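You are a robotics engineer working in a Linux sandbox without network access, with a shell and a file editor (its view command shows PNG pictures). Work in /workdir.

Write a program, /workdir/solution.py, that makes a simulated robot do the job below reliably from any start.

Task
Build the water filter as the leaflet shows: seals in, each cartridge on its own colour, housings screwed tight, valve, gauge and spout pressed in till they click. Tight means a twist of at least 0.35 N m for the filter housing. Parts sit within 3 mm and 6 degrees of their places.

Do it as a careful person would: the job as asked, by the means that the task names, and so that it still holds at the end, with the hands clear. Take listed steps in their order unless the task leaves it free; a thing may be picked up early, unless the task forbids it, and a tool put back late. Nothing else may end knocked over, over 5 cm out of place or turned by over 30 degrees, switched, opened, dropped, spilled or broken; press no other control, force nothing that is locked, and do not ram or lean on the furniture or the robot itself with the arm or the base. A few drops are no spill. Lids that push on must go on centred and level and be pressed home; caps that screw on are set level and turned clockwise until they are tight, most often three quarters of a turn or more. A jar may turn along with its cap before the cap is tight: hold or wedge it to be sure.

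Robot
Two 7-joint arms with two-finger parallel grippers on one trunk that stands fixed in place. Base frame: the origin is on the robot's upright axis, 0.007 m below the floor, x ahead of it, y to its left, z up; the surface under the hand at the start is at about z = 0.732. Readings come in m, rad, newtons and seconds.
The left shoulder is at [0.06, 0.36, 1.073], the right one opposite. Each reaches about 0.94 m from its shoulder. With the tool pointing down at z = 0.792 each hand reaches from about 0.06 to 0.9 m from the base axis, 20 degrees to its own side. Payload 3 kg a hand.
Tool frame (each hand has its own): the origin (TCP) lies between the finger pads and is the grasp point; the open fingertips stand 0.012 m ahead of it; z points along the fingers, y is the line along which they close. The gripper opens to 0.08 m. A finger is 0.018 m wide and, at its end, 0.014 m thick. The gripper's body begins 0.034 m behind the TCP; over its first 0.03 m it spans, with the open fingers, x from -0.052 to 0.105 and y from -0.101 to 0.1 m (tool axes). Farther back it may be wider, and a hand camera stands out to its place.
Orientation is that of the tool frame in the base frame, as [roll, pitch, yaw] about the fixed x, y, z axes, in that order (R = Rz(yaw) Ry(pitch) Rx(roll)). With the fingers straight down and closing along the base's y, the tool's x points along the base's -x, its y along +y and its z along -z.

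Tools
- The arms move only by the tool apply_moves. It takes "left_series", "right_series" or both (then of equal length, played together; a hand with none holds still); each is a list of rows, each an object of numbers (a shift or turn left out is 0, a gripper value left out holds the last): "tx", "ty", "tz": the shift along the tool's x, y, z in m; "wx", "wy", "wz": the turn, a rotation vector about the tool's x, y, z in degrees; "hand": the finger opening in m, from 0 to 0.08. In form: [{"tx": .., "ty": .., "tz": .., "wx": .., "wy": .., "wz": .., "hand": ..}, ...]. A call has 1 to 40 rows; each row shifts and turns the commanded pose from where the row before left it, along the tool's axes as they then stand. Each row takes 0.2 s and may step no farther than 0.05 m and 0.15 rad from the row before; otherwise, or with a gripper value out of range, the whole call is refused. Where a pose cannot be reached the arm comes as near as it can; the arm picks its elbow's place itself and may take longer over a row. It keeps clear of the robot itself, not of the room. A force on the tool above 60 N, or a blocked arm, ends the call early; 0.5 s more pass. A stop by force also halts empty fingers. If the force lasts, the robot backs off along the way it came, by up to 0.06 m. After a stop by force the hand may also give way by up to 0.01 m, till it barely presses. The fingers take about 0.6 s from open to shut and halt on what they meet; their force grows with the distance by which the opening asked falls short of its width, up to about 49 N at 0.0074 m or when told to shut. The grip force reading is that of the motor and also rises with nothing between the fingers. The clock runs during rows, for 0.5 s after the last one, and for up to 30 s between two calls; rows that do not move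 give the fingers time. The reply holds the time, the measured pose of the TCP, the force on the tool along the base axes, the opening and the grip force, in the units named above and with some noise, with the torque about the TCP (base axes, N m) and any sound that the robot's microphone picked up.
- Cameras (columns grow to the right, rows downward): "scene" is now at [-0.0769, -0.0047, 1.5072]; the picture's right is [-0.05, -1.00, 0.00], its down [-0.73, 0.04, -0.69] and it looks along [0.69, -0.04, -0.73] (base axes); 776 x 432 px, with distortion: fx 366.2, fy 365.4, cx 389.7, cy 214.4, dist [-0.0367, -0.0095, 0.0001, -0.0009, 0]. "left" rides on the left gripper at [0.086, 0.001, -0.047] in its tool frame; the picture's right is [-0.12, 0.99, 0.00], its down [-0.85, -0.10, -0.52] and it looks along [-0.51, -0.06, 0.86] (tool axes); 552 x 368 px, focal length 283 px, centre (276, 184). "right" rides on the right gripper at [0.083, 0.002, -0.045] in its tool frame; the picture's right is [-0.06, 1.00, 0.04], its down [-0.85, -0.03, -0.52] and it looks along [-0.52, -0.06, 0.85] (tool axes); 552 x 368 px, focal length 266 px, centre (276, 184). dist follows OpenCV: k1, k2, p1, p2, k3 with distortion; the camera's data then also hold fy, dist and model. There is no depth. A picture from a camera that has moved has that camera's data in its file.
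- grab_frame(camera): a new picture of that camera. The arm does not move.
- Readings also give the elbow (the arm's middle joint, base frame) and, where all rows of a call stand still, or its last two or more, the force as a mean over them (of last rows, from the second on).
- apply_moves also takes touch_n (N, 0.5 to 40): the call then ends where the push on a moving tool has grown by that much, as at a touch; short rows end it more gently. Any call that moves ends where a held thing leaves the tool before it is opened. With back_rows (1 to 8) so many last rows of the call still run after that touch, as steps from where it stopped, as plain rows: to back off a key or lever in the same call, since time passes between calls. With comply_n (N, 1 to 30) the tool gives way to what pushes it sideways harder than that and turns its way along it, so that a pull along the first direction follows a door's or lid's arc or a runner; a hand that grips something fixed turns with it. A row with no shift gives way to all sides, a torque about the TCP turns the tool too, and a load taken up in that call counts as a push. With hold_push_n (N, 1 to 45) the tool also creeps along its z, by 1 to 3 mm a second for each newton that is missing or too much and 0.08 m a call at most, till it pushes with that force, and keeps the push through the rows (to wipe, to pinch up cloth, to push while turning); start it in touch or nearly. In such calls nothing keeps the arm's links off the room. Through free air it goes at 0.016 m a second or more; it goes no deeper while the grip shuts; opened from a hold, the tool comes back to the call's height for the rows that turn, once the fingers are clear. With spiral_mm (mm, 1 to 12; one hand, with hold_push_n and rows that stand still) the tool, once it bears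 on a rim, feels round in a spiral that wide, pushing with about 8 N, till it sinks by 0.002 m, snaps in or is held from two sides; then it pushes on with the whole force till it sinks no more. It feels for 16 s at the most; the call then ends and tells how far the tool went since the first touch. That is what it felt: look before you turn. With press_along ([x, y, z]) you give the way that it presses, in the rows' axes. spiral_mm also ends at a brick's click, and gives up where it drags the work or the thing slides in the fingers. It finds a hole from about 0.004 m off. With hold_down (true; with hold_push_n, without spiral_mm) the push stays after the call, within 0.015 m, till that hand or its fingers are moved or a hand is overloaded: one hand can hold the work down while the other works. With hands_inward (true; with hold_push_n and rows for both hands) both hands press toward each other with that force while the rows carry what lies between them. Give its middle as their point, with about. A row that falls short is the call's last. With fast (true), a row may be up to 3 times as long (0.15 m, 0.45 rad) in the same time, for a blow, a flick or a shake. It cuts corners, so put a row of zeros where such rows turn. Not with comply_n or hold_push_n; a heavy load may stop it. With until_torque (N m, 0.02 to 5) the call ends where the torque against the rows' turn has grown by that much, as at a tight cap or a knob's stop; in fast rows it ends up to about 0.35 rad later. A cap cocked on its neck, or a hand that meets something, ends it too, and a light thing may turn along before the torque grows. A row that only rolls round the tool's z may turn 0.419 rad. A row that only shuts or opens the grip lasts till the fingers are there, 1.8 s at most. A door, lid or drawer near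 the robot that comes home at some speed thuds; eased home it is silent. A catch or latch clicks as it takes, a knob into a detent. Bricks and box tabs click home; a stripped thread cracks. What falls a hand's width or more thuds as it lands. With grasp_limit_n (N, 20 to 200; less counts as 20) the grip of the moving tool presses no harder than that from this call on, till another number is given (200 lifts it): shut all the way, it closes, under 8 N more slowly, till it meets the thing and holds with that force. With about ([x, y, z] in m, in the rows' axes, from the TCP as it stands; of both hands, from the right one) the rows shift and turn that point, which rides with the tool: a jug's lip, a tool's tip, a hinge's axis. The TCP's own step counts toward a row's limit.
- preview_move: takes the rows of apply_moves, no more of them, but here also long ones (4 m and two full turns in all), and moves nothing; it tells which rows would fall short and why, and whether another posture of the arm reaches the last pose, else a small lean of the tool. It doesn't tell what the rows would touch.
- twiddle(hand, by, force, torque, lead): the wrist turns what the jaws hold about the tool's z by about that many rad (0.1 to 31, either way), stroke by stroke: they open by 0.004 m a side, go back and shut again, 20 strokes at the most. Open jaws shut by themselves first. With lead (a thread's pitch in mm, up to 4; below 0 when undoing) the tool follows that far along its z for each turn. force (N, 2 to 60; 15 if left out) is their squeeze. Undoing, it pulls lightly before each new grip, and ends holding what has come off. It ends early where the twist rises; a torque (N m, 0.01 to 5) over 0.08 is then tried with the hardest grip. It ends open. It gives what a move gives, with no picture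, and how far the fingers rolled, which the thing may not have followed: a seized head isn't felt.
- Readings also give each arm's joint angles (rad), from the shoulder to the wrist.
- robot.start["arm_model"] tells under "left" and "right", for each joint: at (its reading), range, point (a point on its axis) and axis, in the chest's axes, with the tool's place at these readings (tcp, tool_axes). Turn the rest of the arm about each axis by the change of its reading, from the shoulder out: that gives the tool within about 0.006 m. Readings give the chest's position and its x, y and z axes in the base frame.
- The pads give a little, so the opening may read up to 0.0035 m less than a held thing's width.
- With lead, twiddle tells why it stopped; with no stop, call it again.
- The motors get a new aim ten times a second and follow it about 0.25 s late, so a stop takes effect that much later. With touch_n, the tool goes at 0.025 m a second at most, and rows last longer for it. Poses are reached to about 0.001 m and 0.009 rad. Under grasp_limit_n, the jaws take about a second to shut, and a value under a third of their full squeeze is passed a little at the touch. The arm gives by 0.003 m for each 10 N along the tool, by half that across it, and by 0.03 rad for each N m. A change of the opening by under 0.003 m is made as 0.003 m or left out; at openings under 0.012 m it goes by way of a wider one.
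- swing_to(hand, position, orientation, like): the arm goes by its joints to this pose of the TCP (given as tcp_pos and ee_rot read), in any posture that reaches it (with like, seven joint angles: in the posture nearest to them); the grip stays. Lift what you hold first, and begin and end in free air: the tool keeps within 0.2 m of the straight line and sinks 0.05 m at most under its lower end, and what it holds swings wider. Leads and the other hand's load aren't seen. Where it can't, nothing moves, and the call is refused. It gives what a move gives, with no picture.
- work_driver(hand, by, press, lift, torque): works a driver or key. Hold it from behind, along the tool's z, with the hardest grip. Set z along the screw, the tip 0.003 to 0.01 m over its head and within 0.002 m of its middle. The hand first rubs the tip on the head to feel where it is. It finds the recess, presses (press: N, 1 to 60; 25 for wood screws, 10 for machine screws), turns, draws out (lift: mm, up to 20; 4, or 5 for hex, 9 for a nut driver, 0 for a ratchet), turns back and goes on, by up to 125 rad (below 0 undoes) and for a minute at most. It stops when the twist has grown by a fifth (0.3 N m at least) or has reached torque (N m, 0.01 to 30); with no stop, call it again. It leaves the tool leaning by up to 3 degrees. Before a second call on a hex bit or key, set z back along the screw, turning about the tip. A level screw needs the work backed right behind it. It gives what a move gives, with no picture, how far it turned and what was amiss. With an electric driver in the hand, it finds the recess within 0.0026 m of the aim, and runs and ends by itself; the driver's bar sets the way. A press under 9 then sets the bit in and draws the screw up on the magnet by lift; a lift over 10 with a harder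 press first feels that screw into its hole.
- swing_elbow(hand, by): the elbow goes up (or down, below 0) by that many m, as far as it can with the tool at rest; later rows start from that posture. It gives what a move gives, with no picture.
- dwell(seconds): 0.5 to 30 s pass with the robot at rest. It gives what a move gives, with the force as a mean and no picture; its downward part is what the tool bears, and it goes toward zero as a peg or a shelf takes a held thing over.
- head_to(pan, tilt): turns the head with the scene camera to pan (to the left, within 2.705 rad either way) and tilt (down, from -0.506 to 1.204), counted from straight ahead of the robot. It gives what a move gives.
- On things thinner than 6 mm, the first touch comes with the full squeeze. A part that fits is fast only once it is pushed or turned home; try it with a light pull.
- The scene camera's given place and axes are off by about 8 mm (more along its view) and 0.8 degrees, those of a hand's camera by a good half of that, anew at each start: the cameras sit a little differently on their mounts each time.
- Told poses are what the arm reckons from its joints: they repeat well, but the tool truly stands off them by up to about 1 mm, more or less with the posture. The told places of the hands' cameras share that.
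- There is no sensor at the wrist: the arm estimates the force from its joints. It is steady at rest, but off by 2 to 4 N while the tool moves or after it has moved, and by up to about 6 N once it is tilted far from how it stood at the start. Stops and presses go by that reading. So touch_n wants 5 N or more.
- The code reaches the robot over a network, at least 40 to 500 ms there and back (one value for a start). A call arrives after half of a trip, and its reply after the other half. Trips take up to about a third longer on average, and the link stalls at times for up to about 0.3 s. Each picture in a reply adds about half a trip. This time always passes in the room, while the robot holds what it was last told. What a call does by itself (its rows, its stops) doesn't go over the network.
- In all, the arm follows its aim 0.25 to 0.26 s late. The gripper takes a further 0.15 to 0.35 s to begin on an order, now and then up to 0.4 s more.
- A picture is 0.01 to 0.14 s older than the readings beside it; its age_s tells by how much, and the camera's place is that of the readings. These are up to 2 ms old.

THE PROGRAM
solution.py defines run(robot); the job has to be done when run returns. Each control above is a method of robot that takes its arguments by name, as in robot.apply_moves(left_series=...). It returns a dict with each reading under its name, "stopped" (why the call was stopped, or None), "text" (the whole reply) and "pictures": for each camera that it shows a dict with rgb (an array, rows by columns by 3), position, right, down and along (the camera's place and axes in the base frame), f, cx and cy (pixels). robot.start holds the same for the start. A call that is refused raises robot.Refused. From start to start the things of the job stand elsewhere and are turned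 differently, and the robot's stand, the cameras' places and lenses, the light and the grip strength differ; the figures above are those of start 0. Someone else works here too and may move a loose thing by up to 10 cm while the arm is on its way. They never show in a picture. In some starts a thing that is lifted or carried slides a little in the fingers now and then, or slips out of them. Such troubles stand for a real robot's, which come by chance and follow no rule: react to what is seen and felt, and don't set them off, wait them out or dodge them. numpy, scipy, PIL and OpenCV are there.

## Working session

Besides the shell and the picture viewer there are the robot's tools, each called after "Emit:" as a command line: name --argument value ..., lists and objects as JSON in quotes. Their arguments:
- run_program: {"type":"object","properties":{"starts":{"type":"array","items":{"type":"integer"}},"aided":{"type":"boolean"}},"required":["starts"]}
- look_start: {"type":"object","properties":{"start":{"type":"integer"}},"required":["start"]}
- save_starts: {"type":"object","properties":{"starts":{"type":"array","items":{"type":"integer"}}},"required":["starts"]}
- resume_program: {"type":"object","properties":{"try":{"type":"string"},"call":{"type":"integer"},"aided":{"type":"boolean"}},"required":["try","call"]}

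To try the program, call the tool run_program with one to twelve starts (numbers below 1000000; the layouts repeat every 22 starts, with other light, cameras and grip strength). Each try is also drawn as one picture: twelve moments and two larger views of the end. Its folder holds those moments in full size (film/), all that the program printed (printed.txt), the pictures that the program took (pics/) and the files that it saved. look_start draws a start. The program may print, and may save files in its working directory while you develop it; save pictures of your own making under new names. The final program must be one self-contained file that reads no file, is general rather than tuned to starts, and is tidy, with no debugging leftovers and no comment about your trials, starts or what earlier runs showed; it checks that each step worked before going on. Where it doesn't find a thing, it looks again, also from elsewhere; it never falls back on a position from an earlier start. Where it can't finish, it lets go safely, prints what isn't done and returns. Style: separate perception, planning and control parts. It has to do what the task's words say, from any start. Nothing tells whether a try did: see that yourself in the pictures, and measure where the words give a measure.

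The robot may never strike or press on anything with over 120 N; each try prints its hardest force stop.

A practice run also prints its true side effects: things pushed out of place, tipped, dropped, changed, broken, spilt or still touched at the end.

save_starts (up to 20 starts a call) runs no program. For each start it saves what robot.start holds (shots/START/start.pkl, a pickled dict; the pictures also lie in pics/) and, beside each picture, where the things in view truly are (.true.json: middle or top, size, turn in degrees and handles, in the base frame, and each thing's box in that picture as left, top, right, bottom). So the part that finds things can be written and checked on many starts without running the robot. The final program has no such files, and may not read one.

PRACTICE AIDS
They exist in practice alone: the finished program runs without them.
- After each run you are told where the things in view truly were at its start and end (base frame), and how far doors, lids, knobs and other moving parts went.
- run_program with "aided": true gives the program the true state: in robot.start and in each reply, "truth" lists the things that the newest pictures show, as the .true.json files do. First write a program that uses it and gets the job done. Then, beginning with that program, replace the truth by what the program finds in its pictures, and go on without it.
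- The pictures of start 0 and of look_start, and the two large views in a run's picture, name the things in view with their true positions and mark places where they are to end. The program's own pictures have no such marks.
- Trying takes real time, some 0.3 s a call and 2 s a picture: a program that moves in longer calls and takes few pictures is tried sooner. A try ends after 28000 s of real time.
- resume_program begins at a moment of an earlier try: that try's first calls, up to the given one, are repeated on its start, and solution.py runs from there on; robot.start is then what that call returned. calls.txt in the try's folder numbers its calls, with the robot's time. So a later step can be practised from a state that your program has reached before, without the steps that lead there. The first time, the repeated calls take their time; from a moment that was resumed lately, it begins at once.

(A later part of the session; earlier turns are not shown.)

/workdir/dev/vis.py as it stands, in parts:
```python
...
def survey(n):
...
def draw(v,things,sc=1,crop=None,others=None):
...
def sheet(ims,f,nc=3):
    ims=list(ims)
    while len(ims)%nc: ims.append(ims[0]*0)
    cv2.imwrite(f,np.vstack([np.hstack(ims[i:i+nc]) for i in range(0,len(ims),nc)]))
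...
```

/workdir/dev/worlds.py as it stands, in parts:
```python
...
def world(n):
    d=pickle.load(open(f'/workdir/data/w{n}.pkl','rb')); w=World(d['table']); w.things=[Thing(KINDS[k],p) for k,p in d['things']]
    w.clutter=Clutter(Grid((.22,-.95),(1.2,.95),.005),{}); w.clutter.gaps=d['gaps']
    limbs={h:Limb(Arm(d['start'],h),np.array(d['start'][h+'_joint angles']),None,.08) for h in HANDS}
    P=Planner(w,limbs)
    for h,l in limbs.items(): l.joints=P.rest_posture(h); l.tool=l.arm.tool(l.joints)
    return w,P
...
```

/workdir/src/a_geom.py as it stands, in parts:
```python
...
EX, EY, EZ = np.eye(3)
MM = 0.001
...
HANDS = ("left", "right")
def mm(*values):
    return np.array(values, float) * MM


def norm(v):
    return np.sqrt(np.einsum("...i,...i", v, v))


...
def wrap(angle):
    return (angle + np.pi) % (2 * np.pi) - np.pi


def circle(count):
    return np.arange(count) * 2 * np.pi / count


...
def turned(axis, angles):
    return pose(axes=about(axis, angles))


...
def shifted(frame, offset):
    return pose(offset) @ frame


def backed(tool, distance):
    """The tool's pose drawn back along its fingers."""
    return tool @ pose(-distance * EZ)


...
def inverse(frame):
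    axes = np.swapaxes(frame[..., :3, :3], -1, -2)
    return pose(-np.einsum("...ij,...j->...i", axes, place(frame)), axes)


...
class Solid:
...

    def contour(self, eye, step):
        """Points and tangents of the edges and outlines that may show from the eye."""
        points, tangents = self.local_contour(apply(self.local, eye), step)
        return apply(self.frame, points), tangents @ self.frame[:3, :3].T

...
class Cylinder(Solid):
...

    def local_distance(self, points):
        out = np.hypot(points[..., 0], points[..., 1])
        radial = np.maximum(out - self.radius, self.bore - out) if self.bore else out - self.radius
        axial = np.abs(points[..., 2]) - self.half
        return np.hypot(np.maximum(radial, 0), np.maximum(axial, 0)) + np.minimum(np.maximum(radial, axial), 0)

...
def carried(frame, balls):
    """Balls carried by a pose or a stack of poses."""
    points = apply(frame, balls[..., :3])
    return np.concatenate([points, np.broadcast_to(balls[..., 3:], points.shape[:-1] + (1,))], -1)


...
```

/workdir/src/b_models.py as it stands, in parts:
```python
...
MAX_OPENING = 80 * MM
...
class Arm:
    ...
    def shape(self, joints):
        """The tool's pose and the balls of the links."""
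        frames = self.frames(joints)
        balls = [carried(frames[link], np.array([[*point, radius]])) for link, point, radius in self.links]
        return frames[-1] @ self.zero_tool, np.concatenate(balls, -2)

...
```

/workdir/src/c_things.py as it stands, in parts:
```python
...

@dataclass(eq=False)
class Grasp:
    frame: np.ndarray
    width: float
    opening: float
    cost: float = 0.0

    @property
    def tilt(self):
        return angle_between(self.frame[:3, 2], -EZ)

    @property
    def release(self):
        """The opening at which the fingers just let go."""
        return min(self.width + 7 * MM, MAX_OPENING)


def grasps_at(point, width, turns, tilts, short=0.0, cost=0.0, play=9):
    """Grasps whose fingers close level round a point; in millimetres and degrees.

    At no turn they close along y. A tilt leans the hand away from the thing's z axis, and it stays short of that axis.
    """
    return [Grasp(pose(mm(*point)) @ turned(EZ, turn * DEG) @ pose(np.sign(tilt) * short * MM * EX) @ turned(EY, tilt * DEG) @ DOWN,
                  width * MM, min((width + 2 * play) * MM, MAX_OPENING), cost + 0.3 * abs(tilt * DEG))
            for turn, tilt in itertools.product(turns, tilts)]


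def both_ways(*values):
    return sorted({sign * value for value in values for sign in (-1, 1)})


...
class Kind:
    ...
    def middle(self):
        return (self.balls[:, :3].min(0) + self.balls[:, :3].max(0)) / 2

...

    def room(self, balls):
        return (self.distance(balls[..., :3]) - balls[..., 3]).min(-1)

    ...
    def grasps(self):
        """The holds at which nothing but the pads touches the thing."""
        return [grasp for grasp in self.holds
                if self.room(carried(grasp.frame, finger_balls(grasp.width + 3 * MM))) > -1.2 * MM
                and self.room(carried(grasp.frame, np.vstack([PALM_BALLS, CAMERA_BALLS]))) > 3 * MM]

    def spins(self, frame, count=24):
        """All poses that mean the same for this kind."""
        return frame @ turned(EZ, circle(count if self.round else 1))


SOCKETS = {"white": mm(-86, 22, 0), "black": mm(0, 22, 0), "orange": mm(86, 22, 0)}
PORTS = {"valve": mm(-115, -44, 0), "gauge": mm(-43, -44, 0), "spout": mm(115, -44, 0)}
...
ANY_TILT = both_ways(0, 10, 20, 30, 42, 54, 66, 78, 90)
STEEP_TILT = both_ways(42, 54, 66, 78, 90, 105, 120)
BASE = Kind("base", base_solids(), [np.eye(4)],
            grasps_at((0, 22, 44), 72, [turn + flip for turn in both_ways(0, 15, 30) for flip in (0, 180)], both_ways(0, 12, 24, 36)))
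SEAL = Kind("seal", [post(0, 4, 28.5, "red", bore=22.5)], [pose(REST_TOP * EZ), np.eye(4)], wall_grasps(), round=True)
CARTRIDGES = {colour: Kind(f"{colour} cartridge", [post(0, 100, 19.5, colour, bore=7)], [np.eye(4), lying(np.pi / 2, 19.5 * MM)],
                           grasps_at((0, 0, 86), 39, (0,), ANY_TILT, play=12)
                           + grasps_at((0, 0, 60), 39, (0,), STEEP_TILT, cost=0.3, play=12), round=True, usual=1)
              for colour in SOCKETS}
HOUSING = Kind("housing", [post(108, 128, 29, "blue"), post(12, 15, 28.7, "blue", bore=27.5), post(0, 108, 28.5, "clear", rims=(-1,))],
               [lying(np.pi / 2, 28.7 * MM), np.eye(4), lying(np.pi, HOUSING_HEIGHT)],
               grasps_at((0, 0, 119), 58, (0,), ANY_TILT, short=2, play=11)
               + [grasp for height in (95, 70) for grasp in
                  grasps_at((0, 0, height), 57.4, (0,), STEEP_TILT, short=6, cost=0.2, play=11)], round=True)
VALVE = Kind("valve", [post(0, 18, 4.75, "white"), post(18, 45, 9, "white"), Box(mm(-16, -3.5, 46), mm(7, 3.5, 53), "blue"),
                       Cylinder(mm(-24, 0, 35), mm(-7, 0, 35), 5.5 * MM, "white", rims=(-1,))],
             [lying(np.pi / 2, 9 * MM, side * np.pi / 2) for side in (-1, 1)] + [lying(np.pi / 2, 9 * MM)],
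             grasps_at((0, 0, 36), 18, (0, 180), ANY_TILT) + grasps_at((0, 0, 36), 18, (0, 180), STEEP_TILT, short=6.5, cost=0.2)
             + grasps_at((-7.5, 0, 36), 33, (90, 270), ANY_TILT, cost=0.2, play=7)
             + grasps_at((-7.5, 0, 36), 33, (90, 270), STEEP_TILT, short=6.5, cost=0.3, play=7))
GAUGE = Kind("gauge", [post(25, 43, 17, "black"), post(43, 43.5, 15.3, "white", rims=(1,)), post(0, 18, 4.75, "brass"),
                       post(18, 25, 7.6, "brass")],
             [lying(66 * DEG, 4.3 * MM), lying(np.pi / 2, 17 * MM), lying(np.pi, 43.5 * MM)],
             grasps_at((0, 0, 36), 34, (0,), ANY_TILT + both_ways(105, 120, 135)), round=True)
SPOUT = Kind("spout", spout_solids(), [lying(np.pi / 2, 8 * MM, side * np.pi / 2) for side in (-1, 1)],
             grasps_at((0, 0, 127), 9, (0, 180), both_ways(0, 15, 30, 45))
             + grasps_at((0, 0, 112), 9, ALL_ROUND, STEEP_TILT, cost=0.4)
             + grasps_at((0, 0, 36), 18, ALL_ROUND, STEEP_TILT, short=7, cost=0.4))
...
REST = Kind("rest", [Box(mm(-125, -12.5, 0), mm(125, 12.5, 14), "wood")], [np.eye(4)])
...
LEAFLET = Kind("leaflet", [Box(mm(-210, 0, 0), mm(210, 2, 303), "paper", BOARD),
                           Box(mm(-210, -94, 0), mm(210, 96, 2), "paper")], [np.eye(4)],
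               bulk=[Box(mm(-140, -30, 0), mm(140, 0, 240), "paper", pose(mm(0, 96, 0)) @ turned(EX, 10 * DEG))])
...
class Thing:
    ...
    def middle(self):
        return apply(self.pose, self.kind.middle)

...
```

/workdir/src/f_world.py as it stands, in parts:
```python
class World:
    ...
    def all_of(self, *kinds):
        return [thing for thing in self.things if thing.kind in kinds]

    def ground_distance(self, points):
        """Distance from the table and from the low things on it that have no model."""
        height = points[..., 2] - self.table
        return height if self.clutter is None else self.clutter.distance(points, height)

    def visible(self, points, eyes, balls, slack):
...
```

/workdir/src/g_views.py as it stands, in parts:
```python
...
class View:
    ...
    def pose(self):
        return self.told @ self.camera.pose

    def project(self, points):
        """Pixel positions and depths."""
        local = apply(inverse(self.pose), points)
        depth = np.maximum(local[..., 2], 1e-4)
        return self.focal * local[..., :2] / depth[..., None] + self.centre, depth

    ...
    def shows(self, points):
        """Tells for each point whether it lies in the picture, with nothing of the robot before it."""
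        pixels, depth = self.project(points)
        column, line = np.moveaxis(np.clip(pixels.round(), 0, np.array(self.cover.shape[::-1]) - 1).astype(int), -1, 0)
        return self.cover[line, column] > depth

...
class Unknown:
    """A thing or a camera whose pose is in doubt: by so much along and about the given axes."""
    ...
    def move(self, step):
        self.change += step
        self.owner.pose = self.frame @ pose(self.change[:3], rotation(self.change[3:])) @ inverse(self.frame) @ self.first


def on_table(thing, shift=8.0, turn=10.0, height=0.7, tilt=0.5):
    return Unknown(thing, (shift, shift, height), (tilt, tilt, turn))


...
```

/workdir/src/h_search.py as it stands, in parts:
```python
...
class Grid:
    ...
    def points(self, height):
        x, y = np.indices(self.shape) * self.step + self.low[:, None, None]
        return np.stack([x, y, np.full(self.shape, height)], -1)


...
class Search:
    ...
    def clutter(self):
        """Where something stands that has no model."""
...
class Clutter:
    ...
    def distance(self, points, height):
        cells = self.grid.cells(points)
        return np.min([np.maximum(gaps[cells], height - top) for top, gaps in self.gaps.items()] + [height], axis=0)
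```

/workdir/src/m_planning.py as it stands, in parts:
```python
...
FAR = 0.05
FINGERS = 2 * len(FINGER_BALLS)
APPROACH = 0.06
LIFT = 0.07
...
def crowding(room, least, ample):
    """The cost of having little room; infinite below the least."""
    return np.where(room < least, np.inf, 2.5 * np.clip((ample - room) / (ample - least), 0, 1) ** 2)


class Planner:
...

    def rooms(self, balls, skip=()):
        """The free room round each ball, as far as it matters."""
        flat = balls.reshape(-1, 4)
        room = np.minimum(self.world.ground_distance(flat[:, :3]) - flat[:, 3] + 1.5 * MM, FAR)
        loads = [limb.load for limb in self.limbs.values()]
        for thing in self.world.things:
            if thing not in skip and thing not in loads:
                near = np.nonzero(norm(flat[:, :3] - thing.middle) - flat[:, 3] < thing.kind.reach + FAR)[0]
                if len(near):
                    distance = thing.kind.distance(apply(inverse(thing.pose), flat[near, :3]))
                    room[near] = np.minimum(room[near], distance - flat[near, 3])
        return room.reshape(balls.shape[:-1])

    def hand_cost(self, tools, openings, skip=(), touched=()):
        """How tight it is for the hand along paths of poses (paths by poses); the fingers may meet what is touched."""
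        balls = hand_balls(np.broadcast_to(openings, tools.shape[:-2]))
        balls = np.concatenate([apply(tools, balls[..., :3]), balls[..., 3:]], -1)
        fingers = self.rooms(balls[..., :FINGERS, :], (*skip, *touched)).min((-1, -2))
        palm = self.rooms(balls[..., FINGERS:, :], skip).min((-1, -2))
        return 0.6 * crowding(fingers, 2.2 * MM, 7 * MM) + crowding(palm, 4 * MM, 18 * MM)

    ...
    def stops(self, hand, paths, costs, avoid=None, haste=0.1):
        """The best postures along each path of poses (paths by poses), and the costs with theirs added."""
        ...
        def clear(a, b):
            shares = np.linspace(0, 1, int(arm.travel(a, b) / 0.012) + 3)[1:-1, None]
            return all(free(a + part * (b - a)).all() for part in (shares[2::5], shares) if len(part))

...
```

```bash
cd /workdir && python - <<'EOF'
p='/workdir/src/c_things.py'; s=open(p).read()
s+='''

@dataclass(eq=False)
class Seat:
    """Where a part belongs on the base.

    The heights are those of its foot: at the end, where it comes to rest by itself, where it enters, and where it is clear.
    """
    name: str
    kind: Kind
    spot: np.ndarray
    home: float
    loose: float
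    mouth: float
    clear: float

    def frame(self, base, height):
        return base.pose @ pose(self.spot + height * EZ)


FITTINGS = (VALVE, GAUGE, SPOUT)
SEATS = ([Seat(f"seal at the {colour} spigot", SEAL, spot, *mm(28, 41.5, 41, 100)) for colour, spot in SOCKETS.items()]
         + [Seat(f"{colour} cartridge", CARTRIDGES[colour], spot, *mm(28, 28, 50, 135)) for colour, spot in SOCKETS.items()]
         + [Seat(f"housing over the {colour} cartridge", HOUSING, spot, *mm(32, 38, 41, 150)) for colour, spot in SOCKETS.items()]
         + [Seat(kind.name, kind, PORTS[kind.name], *mm(27, 29.5, 44, 100)) for kind in FITTINGS])
'''
s=s.replace('SOCKETS = {"white": mm(-86, 22, 0), "black": mm(0, 22, 0), "orange": mm(86, 22, 0)}','SOCKETS = {"black": mm(0, 22, 0), "white": mm(-86, 22, 0), "orange": mm(86, 22, 0)}')
open(p,'w').write(s)
EOF
cat > src/n_moves.py <<'EOF'


@dataclass
class Hold:
    """A way to take or leave a thing: the tool's poses and postures when drawn back, at the thing, and after the move."""
    hand: str
    grasp: Grasp
    tools: np.ndarray
    joints: np.ndarray
    cost: float

    @property
    def frame(self):
        return self.tools[1] @ inverse(self.grasp.frame)


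class Station:
    """What it costs to take or leave a thing, by hand, by pose of the thing and by grasp."""

    def __init__(self, planner, thing, frames, grasps, rise=LIFT, extra=0.0, leaving=False, touched=()):
        tools = frames[:, None] @ np.array([grasp.frame for grasp in grasps])
        paths = np.stack([backed(tools, APPROACH), backed(tools, APPROACH / 2), tools,
                          shifted(tools, rise / 2 * EZ), shifted(tools, rise * EZ)], 2).reshape(-1, 5, 4, 4)
        costs = (np.broadcast_to(extra, len(frames))[:, None] + [grasp.cost for grasp in grasps]).ravel()
        costs[paths[:, 2, 2, 2] > 0.3] = np.inf
        openings = np.tile([grasp.release if leaving else grasp.opening for grasp in grasps], len(frames))
        live = np.isfinite(costs)
        costs[live] += planner.hand_cost(paths[live], openings[live, None], (thing,), touched)
        joints, costs = zip(*(planner.stops(hand, paths[:, ::2], costs) for hand in HANDS))
        self.grasps, self.paths = grasps, paths[:, ::2].reshape(*tools.shape[:2], 3, 4, 4)
        self.joints, self.costs = np.reshape(joints, (2, *tools.shape[:2], 3, 7)), np.reshape(costs, (2, *tools.shape[:2]))

    def best(self, extra=0.0):
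        """The cheapest hold, given further costs by hand, pose and grasp; None if there is none."""
        total = self.costs + extra
        hand, frame, grasp = index = np.unravel_index(total.argmin(), total.shape)
        if np.isfinite(total[index]):
            return Hold(HANDS[hand], self.grasps[grasp], self.paths[frame, grasp], self.joints[index], total[index])
        return None

    @property
    def least(self):
        return self.costs.min(1, keepdims=True)


def only(hand):
    return np.where(np.array(HANDS) == hand, 0, np.inf)[:, None, None]


class Tactician:
    """Chooses hands, grasps and places for moving things."""

    def __init__(self, planner):
        self.planner, self.world = planner, planner.world

    def standing_cost(self, thing, frames, least, ample, skip=()):
        """How tight it is for the thing itself at each pose."""
        balls = carried(frames, thing.kind.balls)
        return crowding(self.planner.rooms(balls, (thing, *skip), table=False).min(-1), least, ample)

    def taking(self, thing):
        return Station(self.planner, thing, thing.kind.spins(thing.pose), thing.kind.grasps)

    def seating(self, thing, seat, grasps):
        """Setting a part loosely into its seat. A fitting may go in at any turn, since it can be turned there."""
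        base = self.world.base
        spins = wrap(circle(24))
        frames = seat.frame(base, seat.loose) @ turned(EZ, spins)
        extra = 0.0
        if not thing.kind.round:
            extra = (spins != 0) * 2.0 + np.abs(spins) + self.standing_cost(thing, frames, 4 * MM, 10 * MM, (base,))
        return Station(self.planner, thing, frames, grasps, seat.clear - seat.loose, extra, leaving=True,
                       touched=(base,) if thing.kind is SEAL else ())

    def stroke(self, thing, turn, grasps):
        """A hold that turns an upright thing about its axis by as much of the given angle as can be; and that angle."""
        starts = list(itertools.product(thing.kind.spins(thing.pose), grasps))
        frames, holds = np.array([frame for frame, _ in starts]), np.array([grasp.frame for _, grasp in starts])
        best, best_angle = None, 0.0
        for share in (1, 0.75, 0.55, 0.4, 0.28, 0.18):
            loss = 2.5 * np.log(1 / share) + (share < 1)
            if best and best.cost < loss + 1:
                break
            angles = np.linspace(0, share * turn, int(abs(share * turn) / 0.4) + 2)
            arcs = frames[:, None] @ turned(EZ, angles) @ holds[:, None]
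            paths = np.concatenate([backed(arcs[:, :1], APPROACH), arcs, backed(arcs[:, -1:], APPROACH)], 1)
            costs = self.planner.hand_cost(paths, [[grasp.opening] for _, grasp in starts], (thing,))
            for hand in HANDS:
                joints, total = self.planner.stops(hand, paths, costs + [grasp.cost + loss for _, grasp in starts], haste=0.3)
                index = total.argmin()
                if total[index] < (best.cost if best else np.inf):
                    best, best_angle = Hold(hand, starts[index][1], paths[index], joints[index], total[index]), angles[-1]
        return best, best_angle
EOF
python - <<'EOF'
p='/workdir/src/m_planning.py'; s=open(p).read()
s=s.replace('''    def rooms(self, balls, skip=()):
        """The free room round each ball, as far as it matters."""
        flat = balls.reshape(-1, 4)
        room = np.minimum(self.world.ground_distance(flat[:, :3]) - flat[:, 3] + 1.5 * MM, FAR)
''','''    def rooms(self, balls, skip=(), table=True):
        """The free room round each ball, as far as it matters."""
        flat = balls.reshape(-1, 4)
        room = np.minimum(self.world.ground_distance(flat[:, :3], table) - flat[:, 3] + 1.5 * MM, FAR)
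''')
s=s.replace(".min((-1, -2))\n        palm",".min((-1, -2))\n        palm")
open(p,'w').write(s)
p='/workdir/src/f_world.py'; s=open(p).read()
s=s.replace('''    def ground_distance(self, points):
        """Distance from the table and from the low things on it that have no model."""
        height = points[..., 2] - self.table
        return height if self.clutter is None else self.clutter.distance(points, height)
''','''    @property
    def base(self):
        return self.all_of(BASE)[0]

    def ground_distance(self, points, table=True):
        """Distance from the low things that have no model, and from the table."""
        height = points[..., 2] - self.table
        distance = height if table else np.full(height.shape, np.inf)
        return distance if self.clutter is None else np.minimum(distance, self.clutter.distance(points, height))
''')
open(p,'w').write(s)
p='/workdir/src/h_search.py'; s=open(p).read()
s=s.replace("for top, gaps in self.gaps.items()] + [height], axis=0)","for top, gaps in self.gaps.items()], axis=0, initial=np.inf)")
open(p,'w').write(s)
EOF
cat > dev/q1.py <<'EOF'
from worlds import *
for n in map(int,sys.argv[1:]):
    w,P=world(n); T=Tactician(P); out=[]; t0=time.time(); done=[]
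    for seat in SEATS:
        best=None
        for t in w.all_of(seat.kind):
            if t in done: continue
            a=T.taking(t); b=T.seating(t,seat,t.kind.grasps); h=a.best(b.least)
            c=h.cost if h else 99
            if best is None or c<best[0]: best=(c,t,h,a,b)
        c,t,h,a,b=best
        s=f"{seat.kind.name[:2]}:"+(f"{h.hand[0]}{np.degrees(h.grasp.tilt):.0f}/{c:.1f}" if h else f"X({a.costs.min():.1f},{b.costs.min():.1f})")
        t.pose=seat.frame(w.base,seat.home); done.append(t)
        if t.kind is HOUSING:
            h,ang=T.stroke(t,-4.3,[g for g in t.kind.grasps if g.tilt<.01]); s+=f"[{-ang:.1f}/{h.cost:.1f}]" if h else '[X]'
        out.append(s)
    print(n,' '.join(out),'t%.0f'%(time.time()-t0),flush=True)
EOF
cd dev; export OMP_NUM_THREADS=1; (python q1.py 0 1 2 3 4 5 6 7 8 9 10 >/tmp/a & python q1.py 11 12 13 14 15 16 17 18 19 20 21 >/tmp/b; wait); cat /tmp/a /tmp/b
```

```text
0 se:X(inf,0.1) se:X(inf,0.2) se:X(inf,0.1) bl:l0/0.3 wh:l0/0.3 or:l10/0.4 ho:r66/1.3[4.3/0.3] ho:r42/1.3[1.7/3.7] ho:r78/3.1[1.7/3.8] va:X(1.4,0.6) ga:l42/1.0 sp:r0/0.4 t10
1 se:l12/2.1 se:l24/3.1 se:X(inf,0.1) bl:l0/0.3 wh:l10/0.4 or:r0/0.4 ho:r0/0.6[4.3/0.3] ho:r42/1.3[1.7/3.7] ho:r42/0.9[1.7/3.7] va:X(inf,0.7) ga:X(inf,0.4) sp:r0/0.3 t10
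2 se:l24/3.2 se:l36/5.1 se:X(inf,0.1) bl:l0/0.2 wh:l0/0.2 or:l0/0.3 ho:r42/1.0[4.3/0.3] ho:l78/1.5[1.7/3.6] ho:X(1.5,0.1)[1.7/3.6] va:X(inf,0.5) ga:r30/1.5 sp:r0/1.1 t10
3 se:r12/1.9 se:r12/2.1 se:r24/3.1 bl:r30/0.7 wh:r10/0.5 or:r30/1.0 ho:l0/0.5[4.3/0.6] ho:r54/1.7[1.7/3.6] ho:X(1.7,0.2)[1.7/3.9] va:r78/7.9 ga:r66/1.8 sp:r0/0.6 t10
4 se:r12/2.1 se:r24/3.2 se:r36/5.1 bl:r0/0.4 wh:l10/0.5 or:r0/0.3 ho:r42/1.5[4.3/0.4] ho:r78/1.6[1.7/3.7] ho:r90/1.9[1.7/3.6] va:r66/7.0 ga:r78/2.8 sp:r0/0.3 t10
5 se:X(inf,0.2) se:X(inf,0.2) se:X(inf,0.2) bl:l0/0.3 wh:l0/0.3 or:l0/0.3 ho:r66/1.1[4.3/0.4] ho:r78/1.5[1.7/3.7] ho:l90/2.6[1.7/3.6] va:X(2.6,0.6) ga:r54/1.3 sp:r0/0.4 t9
6 se:r24/3.2 se:r36/5.1 se:r36/6.1 bl:r0/0.3 wh:l0/0.4 or:r0/0.4 ho:r78/1.3[4.3/0.4] ho:l78/1.8[1.7/3.7] ho:l90/2.3[1.7/3.6] va:X(4.2,0.6) ga:r78/4.0 sp:r0/0.2 t10
7 se:r24/3.1 se:r24/3.2 se:X(inf,0.2) bl:r0/0.3 wh:r20/0.5 or:r0/0.3 ho:l54/1.7[4.3/0.4] ho:r90/3.2[1.7/3.6] ho:X(inf,0.2)[1.7/3.7] va:r54/9.4 ga:X(0.4,0.4) sp:r0/0.4 t9
8 se:r24/3.1 se:r24/3.2 se:r36/6.3 bl:r42/0.8 wh:r30/0.7 or:r0/0.3 ho:r78/4.1[4.3/0.4] ho:X(0.6,0.1)[1.7/3.6] ho:l90/7.3[1.7/3.7] va:X(inf,0.6) ga:X(0.4,1.8) sp:r0/0.4 t9
9 se:r12/2.0 se:r12/2.0 se:X(inf,0.2) bl:r0/0.3 wh:r10/0.4 or:r0/0.2 ho:l42/1.3[4.3/0.4] ho:r78/1.5[1.7/3.7] ho:l66/1.4[1.7/3.7] va:X(inf,0.6) ga:X(0.5,1.6) sp:r0/0.4 t9
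10 se:l12/0.8 se:X(inf,0.2) se:X(inf,0.2) bl:r20/0.6 wh:l0/0.3 or:l0/0.3 ho:l0/0.3[4.3/0.4] ho:r78/1.8[1.7/3.6] ho:r54/5.2[1.7/3.8] va:r78/9.4 ga:r66/2.1 sp:r0/0.3 t9
11 se:l12/2.0 se:l12/2.0 se:l24/3.4 bl:r0/0.4 wh:l10/0.4 or:l0/0.3 ho:l0/0.2[4.3/0.3] ho:r66/2.1[1.7/3.8] ho:r90/4.2[1.7/3.7] va:r90/9.3 ga:r66/1.9 sp:r0/0.3 t10
12 se:l12/2.5 se:r24/3.2 se:r36/5.0 bl:r0/0.4 wh:l0/0.3 or:l0/0.4 ho:l0/0.3[4.3/0.4] ho:l78/1.4[1.7/3.7] ho:r90/1.4[1.7/3.8] va:l90/8.4 ga:r20/1.2 sp:r0/0.7 t10
13 se:r24/3.2 se:X(inf,0.2) se:X(inf,0.2) bl:X(inf,0.2) wh:X(inf,0.2) or:r0/0.3 ho:r0/0.4[4.3/0.5] ho:X(0.9,0.2)[1.7/4.0] ho:X(inf,0.2)[1.7/3.8] va:X(3.7,inf) ga:X(0.4,inf) sp:l0/0.3 t9
14 se:r24/3.2 se:r36/5.0 se:X(inf,0.1) bl:l0/0.3 wh:l0/0.3 or:r0/0.3 ho:l0/0.3[4.3/0.4] ho:r66/1.5[1.7/3.7] ho:r66/1.1[1.7/3.6] va:r78/11.2 ga:l54/1.5 sp:r0/0.3 t10
15 se:l12/2.0 se:l12/2.1 se:r12/2.2 bl:l0/0.3 wh:l0/0.3 or:l0/0.3 ho:r42/0.8[4.3/0.4] ho:l78/2.0[1.7/3.6] ho:r90/2.8[1.7/3.7] va:X(inf,0.7) ga:r54/1.0 sp:r0/0.3 t10
16 se:r12/2.0 se:r12/2.0 se:r12/2.2 bl:r0/0.2 wh:r0/0.3 or:r10/0.4 ho:r66/1.3[4.3/0.4] ho:l42/1.3[1.7/3.6] ho:X(0.7,0.2)[X] va:X(1.2,0.8) ga:r54/3.7 sp:r15/0.7 t9
17 se:l24/4.0 se:l36/5.9 se:l36/6.1 bl:l20/0.5 wh:l0/0.4 or:l0/0.3 ho:r42/0.9[4.3/0.4] ho:l42/1.0[1.7/3.6] ho:r66/1.2[1.7/3.7] va:X(3.4,0.6) ga:X(inf,0.3) sp:r42/2.1 t9
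18 se:l12/2.0 se:l36/5.0 se:X(inf,0.1) bl:l10/0.4 wh:r30/1.3 or:l0/0.3 ho:r10/0.5[4.3/0.6] ho:l90/2.7[1.7/3.9] ho:l78/1.5[1.7/3.6] va:l90/8.1 ga:r78/2.0 sp:r0/0.4 t10
19 se:r12/2.2 se:r24/3.2 se:r36/5.0 bl:l42/1.0 wh:r0/0.3 or:r0/0.3 ho:l42/0.9[4.3/0.5] ho:X(1.0,0.2)[1.7/3.8] ho:l78/1.4[1.7/3.8] va:X(1.5,inf) ga:X(1.9,inf) sp:l0/0.3 t9
20 se:r24/3.5 se:r24/5.9 se:X(inf,1.6) bl:r30/0.6 wh:r30/0.7 or:r30/0.6 ho:r42/0.8[X] ho:r90/2.2[X] ho:X(0.5,0.3)[X] va:X(1.8,0.6) ga:X(0.4,0.3) sp:r30/1.3 t8
21 se:l24/3.2 se:X(inf,0.2) se:X(inf,0.1) bl:l10/0.4 wh:l0/0.4 or:l30/0.7 ho:r42/0.9[4.3/0.4] ho:l54/1.4[1.7/3.7] ho:l78/1.6[1.7/3.8] va:r78/6.5 ga:r42/0.8 sp:r0/0.8 t9
```

```bash
cd /workdir/dev; cat > q2.py <<'EOF'
from worlds import *
ims=[]
for n,k in [(1,VALVE),(2,VALVE),(8,VALVE),(9,VALVE),(15,VALVE),(6,VALVE),(0,VALVE),(14,VALVE),(1,GAUGE),(17,GAUGE),(10,VALVE),(11,VALVE)]:
    w,P=world(n); d,cams,views=survey(n); base=w.base
    fit([Unknown(cams[h],3,.3) for h in HANDS]+[on_table(base,.1,.1,.1,.1)],views,[],12*MM)
    t=w.all_of(k)[0]; v=min(views,key=lambda v:norm(v.project(t.middle)[0]-v.centre)+999*(not v.shows(t.middle[None])[0]))
    im=draw(v,w.things,3,(t.middle,170)).copy(); cv2.putText(im,str(n),(5,20),0,.7,(0,255,255),2); ims.append(im)
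sheet(ims,'a.png',4)
EOF
OMP_NUM_THREADS=1 python q2.py
```

```text
(no output)
```

View /workdir/dev/a.png

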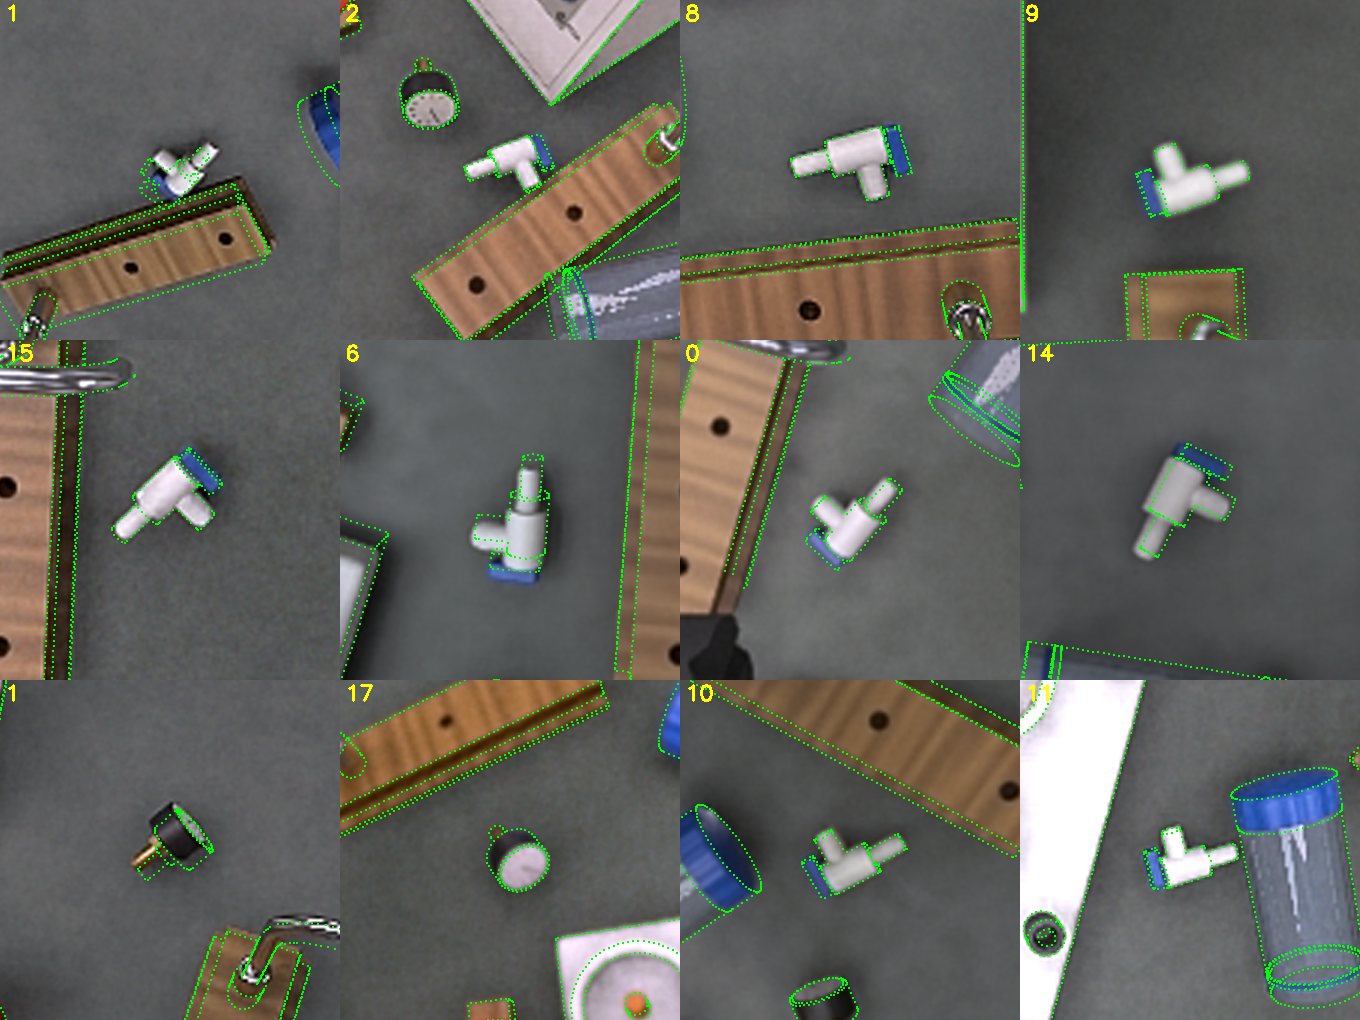

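```bash
cd /workdir && python - <<'EOF'
p='/workdir/src/c_things.py'; s=open(p).read()
s=s.replace('''STEEP_TILT, short=6.5, cost=0.3, play=7))''','''STEEP_TILT, short=6.5, cost=0.3, play=7)
             + grasps_at((0, 0, 6), 9.5, (0, 90, 180, 270), both_ways(78, 90, 105, 120, 135), short=6.5, cost=0.8, play=7))''')
s=s.replace('''grasps_at((0, 0, 36), 34, (0,), ANY_TILT + both_ways(105, 120, 135)), round=True)''','''grasps_at((0, 0, 36), 34, (0,), ANY_TILT + both_ways(105, 120))
             + grasps_at((0, 0, 35), 34, (0,), STEEP_TILT, short=6, cost=0.4, play=6), round=True)''')
s=s.replace('''                           + grasps_at((0, 0, 60), 39, (0,), STEEP_TILT, cost=0.3, play=12), round=True, usual=1)''','''                           + grasps_at((0, 0, 92), 39, (0,), STEEP_TILT, short=9, cost=0.8)
                           + grasps_at((0, 0, 60), 39, (0,), STEEP_TILT, cost=0.3, play=12), round=True, usual=1)''')
s=s.replace("return min(self.width + 7 * MM, MAX_OPENING)","return min(self.width + 8 * MM, MAX_OPENING)")
s=s.replace("def spins(self, frame, count=24)","def spins(self, frame, count=36)")
open(p,'w').write(s)
p='/workdir/src/m_planning.py'; s=open(p).read()
s=s.replace('''        fingers = self.rooms(balls[..., :FINGERS, :], (*skip, *touched)).min((-1, -2))
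''','''        fingers = self.rooms(balls[..., :FINGERS, :], (*skip, *touched), table=False).min((-1, -2))
        fingers[(balls[..., 2] - balls[..., 3]).min((-1, -2)) < floor] = 0
''').replace("def hand_cost(self, tools, openings, skip=(), touched=()):","def hand_cost(self, tools, openings, skip=(), touched=(), floor=0.0):")
open(p,'w').write(s)
p='/workdir/src/n_moves.py'; s=open(p).read()
s=s.replace("(thing,), touched)\n","(thing,), touched, thing.kind.lowest(frames[0]))\n")
s=s.replace("thing.kind.spins(thing.pose), thing.kind.grasps)","thing.kind.spins(thing.pose), thing.kind.grasps,\n                       touched=self.world.all_of(REST, BASE) if thing.kind is SEAL else ())")
s=s.replace("[[grasp.opening] for _","[[grasp.release] for _")
open(p,'w').write(s)
p='/workdir/src/c_things.py'; s=open(p).read()
s=s.replace('''    def room(self, balls):
''','''    def lowest(self, frame):
        """The height of its lowest point."""
        return min(solid.lowest(frame) for solid in self.solids)

    def room(self, balls):
''')
open(p,'w').write(s)
p='/workdir/src/a_geom.py'; s=open(p).read()
s=s.replace('''    def contour(self, eye, step):
''','''    def lowest(self, frame):
        up, height = (frame @ self.frame)[2, :3], (frame @ self.frame)[2, 3]
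        return height - self.extent(up)

    def contour(self, eye, step):
''',1)
s=s.replace('''    def local_distance(self, points):
        out = np.hypot''','''    def extent(self, direction):
        return self.half * abs(direction[2]) + self.radius * norm(direction[:2])

    def local_distance(self, points):
        out = np.hypot''')
s=s.replace('''    def local_distance(self, points):
        out = np.abs''','''    def extent(self, direction):
        return self.half @ np.abs(direction)

    def local_distance(self, points):
        out = np.abs''')
open(p,'w').write(s)
EOF
cd dev; cat > q3.py <<'EOF'
from worlds import *
for n,k,i in [(13,CARTRIDGES['black'],0),(13,CARTRIDGES['white'],0),(13,HOUSING,0),(7,HOUSING,0),(1,GAUGE,0),(17,GAUGE,0),(2,VALVE,0),(8,VALVE,0),(1,VALVE,0)]:
    w,P=world(n); T=Tactician(P); t=max(w.all_of(k),key=lambda t:t.middle[0]); a=T.taking(t).costs.min()
    cl=w.clutter; w.clutter=None; b=T.taking(t).costs.min(); all_=w.things
    w.things=[x for x in all_ if x.kind is not LEAFLET]; c=T.taking(t).costs.min()
    w.things=[t]; h=T.taking(t).best()
    print(n,k.name,t.middle,[round(norm(t.middle-l.arm.shoulder),3) for l in P.limbs.values()],'%.1f noclutter %.1f noleaf %.1f'%(a,b,c),h and (h.cost,np.degrees(h.grasp.tilt),h.joints[1]))
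EOF
OMP_NUM_THREADS=1 python q3.py
```

```text
13 black cartridge [ 0.9482 -0.1626  0.7787] [np.float64(1.072), np.float64(0.956)] inf noclutter inf noleaf 2.7 (np.float64(2.264034515019394), np.float64(54.0), array([ 0.2627,  1.4372, -0.1055,  0.7742, -0.0007, -0.0076,  0.1271]))
13 white cartridge [0.9239 0.0979 0.7787] [np.float64(0.95), np.float64(1.021)] 1.6 noclutter 1.6 noleaf 1.6 (np.float64(1.594254994177204), np.float64(42.0), array([ 0.2581,  1.3424,  0.0712,  0.8316,  0.0001,  0.2344, -0.1011]))
13 housing [0.9003 0.1832 0.7577] [np.float64(0.915), np.float64(1.049)] inf noclutter inf noleaf inf None
7 housing [ 0.8553 -0.0709  0.7543] [np.float64(0.959), np.float64(0.904)] 3.6 noclutter 3.6 noleaf 2.5 (np.float64(0.6452129134131802), np.float64(78.0), array([ 0.2137,  1.2832,  0.1048,  0.9388,  0.162 ,  0.5677, -1.6649]))
1 gauge [ 0.8462 -0.1869  0.7279] [np.float64(1.018), np.float64(0.876)] inf noclutter inf noleaf inf (np.float64(0.6103459635294041), np.float64(78.0), array([ 0.2354,  1.2593, -0.0287,  0.9922, -0.1653,  0.6626, -1.8687]))
17 gauge [ 0.7874 -0.0011  0.7399] [np.float64(0.878), np.float64(0.877)] 1.9 noclutter 1.9 noleaf 1.9 (np.float64(0.410172072051745), np.float64(42.0), array([ 0.331 ,  1.1437,  0.1551,  1.2841, -0.    ,  0.3006, -0.7184]))
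2 valve [ 0.7531 -0.0604  0.7434] [np.float64(0.875), np.float64(0.824)] 3.2 noclutter 3.2 noleaf 3.2 (np.float64(0.9720361391678339), np.float64(90.0), array([ 0.3092,  1.1508,  0.1442,  1.0884, -0.1668,  0.9124,  0.8305]))
8 valve [0.635 0.069 0.74 ] [np.float64(0.725), np.float64(0.791)] 1.5 noclutter 1.5 noleaf 1.5 (np.float64(0.9102385428674848), np.float64(78.0), array([ 0.4611,  0.7599,  0.0121,  1.9038, -0.4589,  0.3605,  1.198 ]))
1 valve [ 0.607  -0.247   0.7236] [np.float64(0.889), np.float64(0.659)] 1.4 noclutter 1.4 noleaf 1.4 (np.float64(0.7534321393520458), np.float64(54.0), array([ 0.1679,  0.9612,  0.035 ,  1.4707, -0.0004,  1.3392,  0.0477]))
```

```bash
cd /workdir && sed -i 's/def spins(self, frame, count=36)/def spins(self, frame, count=72)/' src/c_things.py && sed -i 's/starts = list(itertools.product(thing.kind.spins(thing.pose), grasps))/starts = list(itertools.product(thing.kind.spins(thing.pose, 24), grasps))/' src/n_moves.py && cd dev && sed -i 's/if best is None or c<best\[0\]/if best is None or (c if c<99 else -1)>(best[0] if best[0]<99 else -1)/' q1.py; export OMP_NUM_THREADS=1; (python q1.py 0 1 2 3 4 5 6 7 8 9 10 >/tmp/a & python q1.py 11 12 13 14 15 16 17 18 19 20 21 >/tmp/b; wait); cat /tmp/a /tmp/b
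```

```text
0 se:r24/1.8 se:l12/1.0 se:l0/0.3 bl:l0/0.3 wh:l0/0.3 or:l10/0.4 ho:r78/1.5[4.3/0.3] ho:r66/1.3[4.3/0.8] ho:r66/1.6[4.3/0.9] va:X(1.1,0.6) ga:l54/1.1 sp:r0/0.4 t16
1 se:l0/0.4 se:l0/0.3 se:l0/0.3 bl:l0/0.3 wh:l10/0.4 or:r0/0.4 ho:r42/0.9[4.3/0.3] ho:r42/1.2[4.3/0.8] ho:r0/0.6[4.3/0.8] va:X(1.4,0.7) ga:X(inf,0.4) sp:r0/0.3 t17
2 se:l0/0.6 se:l0/0.3 se:l0/0.3 bl:l0/0.2 wh:l0/0.2 or:l0/0.3 ho:r90/5.1[4.3/0.3] ho:l78/1.6[4.3/0.8] ho:r78/1.5[4.3/0.8] va:X(2.0,0.5) ga:r30/1.2 sp:r0/1.1 t16
3 se:r0/0.3 se:r0/0.3 se:r0/0.4 bl:r30/0.6 wh:r10/0.5 or:r30/1.0 ho:r66/1.2[4.3/0.6] ho:r0/0.3[4.3/0.8] ho:X(1.7,0.2)[4.3/1.0] va:r66/7.2 ga:r66/1.5 sp:r0/0.6 t17
4 se:r12/0.7 se:r0/0.3 se:r0/0.3 bl:r0/0.4 wh:l10/0.5 or:r0/0.3 ho:r78/2.8[4.3/0.4] ho:r42/1.5[4.3/0.9] ho:r54/1.1[4.3/0.8] va:r66/7.0 ga:r66/3.0 sp:r0/0.3 t16
5 se:r12/0.7 se:l0/0.7 se:l0/0.4 bl:l0/0.3 wh:l0/0.3 or:l0/0.3 ho:l90/3.1[4.3/0.4] ho:r66/1.3[4.3/0.9] ho:r66/1.5[4.3/0.8] va:X(1.5,0.6) ga:r54/1.3 sp:r0/0.4 t16
6 se:r0/0.3 se:r0/0.3 se:r0/0.3 bl:r0/0.3 wh:l0/0.4 or:r0/0.4 ho:l78/2.6[4.3/0.4] ho:r78/1.6[4.3/0.9] ho:r42/1.0[4.3/0.8] va:X(1.8,0.6) ga:r66/3.8 sp:r0/0.2 t18
7 se:r0/0.3 se:r0/0.3 se:r0/0.3 bl:r0/0.3 wh:r20/0.4 or:r0/0.3 ho:r54/3.7[4.3/0.4] ho:X(0.5,0.1)[4.3/0.9] ho:X(inf,0.2)[4.3/0.9] va:r66/8.7 ga:X(0.4,0.4) sp:r0/0.4 t16
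8 se:r12/0.7 se:r0/0.3 se:r0/0.3 bl:r30/0.8 wh:r30/0.7 or:r0/0.3 ho:l66/4.6[4.3/0.4] ho:r78/1.8[4.3/0.8] ho:l90/6.1[4.3/0.9] va:X(1.6,0.6) ga:X(0.4,1.8) sp:r0/0.4 t16
9 se:r0/0.3 se:r0/0.3 se:r0/0.3 bl:r0/0.3 wh:r10/0.4 or:r0/0.2 ho:l66/1.8[4.3/0.4] ho:l42/1.8[4.3/0.8] ho:l54/1.2[4.3/0.9] va:X(inf,0.6) ga:X(0.5,1.6) sp:r0/0.4 t17
10 se:l12/0.8 se:l0/0.4 se:l0/0.4 bl:r20/0.6 wh:l0/0.3 or:l0/0.3 ho:r54/4.9[4.3/0.4] ho:r78/1.8[4.3/0.9] ho:l0/0.3[4.3/0.9] va:r66/9.9 ga:r66/1.4 sp:r0/0.3 t17
11 se:l0/0.3 se:l0/0.3 se:l0/0.3 bl:r0/0.4 wh:l10/0.4 or:l0/0.3 ho:r90/4.3[4.3/0.3] ho:l66/1.9[4.3/1.0] ho:l0/0.2[4.3/0.9] va:X(1.0,0.9) ga:r54/1.5 sp:r0/0.3 t17
12 se:l0/1.0 se:l0/0.4 se:r0/0.3 bl:r0/0.4 wh:l0/0.3 or:l0/0.4 ho:l66/1.4[4.3/0.4] ho:l66/1.3[4.3/0.8] ho:l0/0.4[4.3/1.0] va:X(1.0,0.7) ga:r20/1.2 sp:r0/0.7 t17
13 se:r0/0.5 se:r0/0.3 se:r0/0.4 bl:X(inf,0.2) wh:l42/4.1 or:r0/0.3 ho:l66/3.9[4.3/0.5] ho:r10/0.5[4.3/1.1] ho:X(inf,0.2)[4.3/1.0] va:X(2.5,inf) ga:X(0.4,inf) sp:l0/0.3 t17
14 se:l0/0.4 se:r0/0.4 se:l0/0.4 bl:l0/0.3 wh:l0/0.3 or:r0/0.3 ho:r66/1.3[4.3/0.4] ho:r78/3.6[4.3/0.9] ho:l0/0.3[4.3/0.8] va:X(0.9,1.3) ga:l54/1.5 sp:r0/0.3 t17
15 se:r0/0.4 se:l0/0.4 se:l0/0.3 bl:l0/0.3 wh:l0/0.3 or:l0/0.3 ho:r90/3.0[4.3/0.4] ho:l78/1.5[4.3/0.8] ho:r42/0.9[4.3/0.8] va:X(2.8,0.7) ga:r54/1.0 sp:r0/0.3 t17
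16 se:r0/0.3 se:r0/0.2 se:r0/0.7 bl:r0/0.2 wh:r0/0.3 or:r10/0.4 ho:r66/1.3[4.3/0.4] ho:r54/1.4[4.3/0.8] ho:X(0.5,0.2)[X] va:X(0.9,0.8) ga:r54/2.2 sp:r15/0.7 t15
17 se:l0/0.3 se:l0/0.3 se:l0/0.3 bl:l20/0.4 wh:l10/0.4 or:l0/0.3 ho:r54/1.7[4.3/0.4] ho:l66/1.3[4.3/0.8] ho:l66/1.3[4.3/0.9] va:X(2.3,0.6) ga:X(0.7,0.3) sp:r42/2.1 t16
18 se:l0/0.3 se:l0/0.6 se:l0/0.3 bl:l10/0.4 wh:r30/1.3 or:l0/0.3 ho:r78/1.6[4.3/0.6] ho:l90/2.8[4.3/1.0] ho:r10/0.5[4.3/0.8] va:r66/8.8 ga:l54/1.1 sp:r0/0.4 t17
19 se:r12/0.7 se:r12/0.7 se:r0/0.4 bl:l42/1.0 wh:r0/0.3 or:r0/0.3 ho:l54/1.7[4.3/0.5] ho:l42/1.4[4.3/0.9] ho:l66/1.4[4.3/0.9] va:X(0.9,inf) ga:X(0.7,inf) sp:l0/0.3 t16
20 se:r24/2.8 se:r24/3.3 se:r24/2.4 bl:r30/0.6 wh:r30/0.7 or:r30/0.6 ho:r78/2.1[X] ho:r42/0.9[X] ho:X(0.5,0.3)[X] va:X(1.1,0.6) ga:X(0.4,0.3) sp:r30/1.3 t16
21 se:l0/0.4 se:l0/0.4 se:l0/0.3 bl:l10/0.4 wh:l0/0.4 or:l30/0.7 ho:l78/1.5[4.3/0.4] ho:l54/1.2[4.3/0.9] ho:r42/1.0[4.3/1.0] va:r66/6.8 ga:r54/0.9 sp:r0/0.8 t16
```

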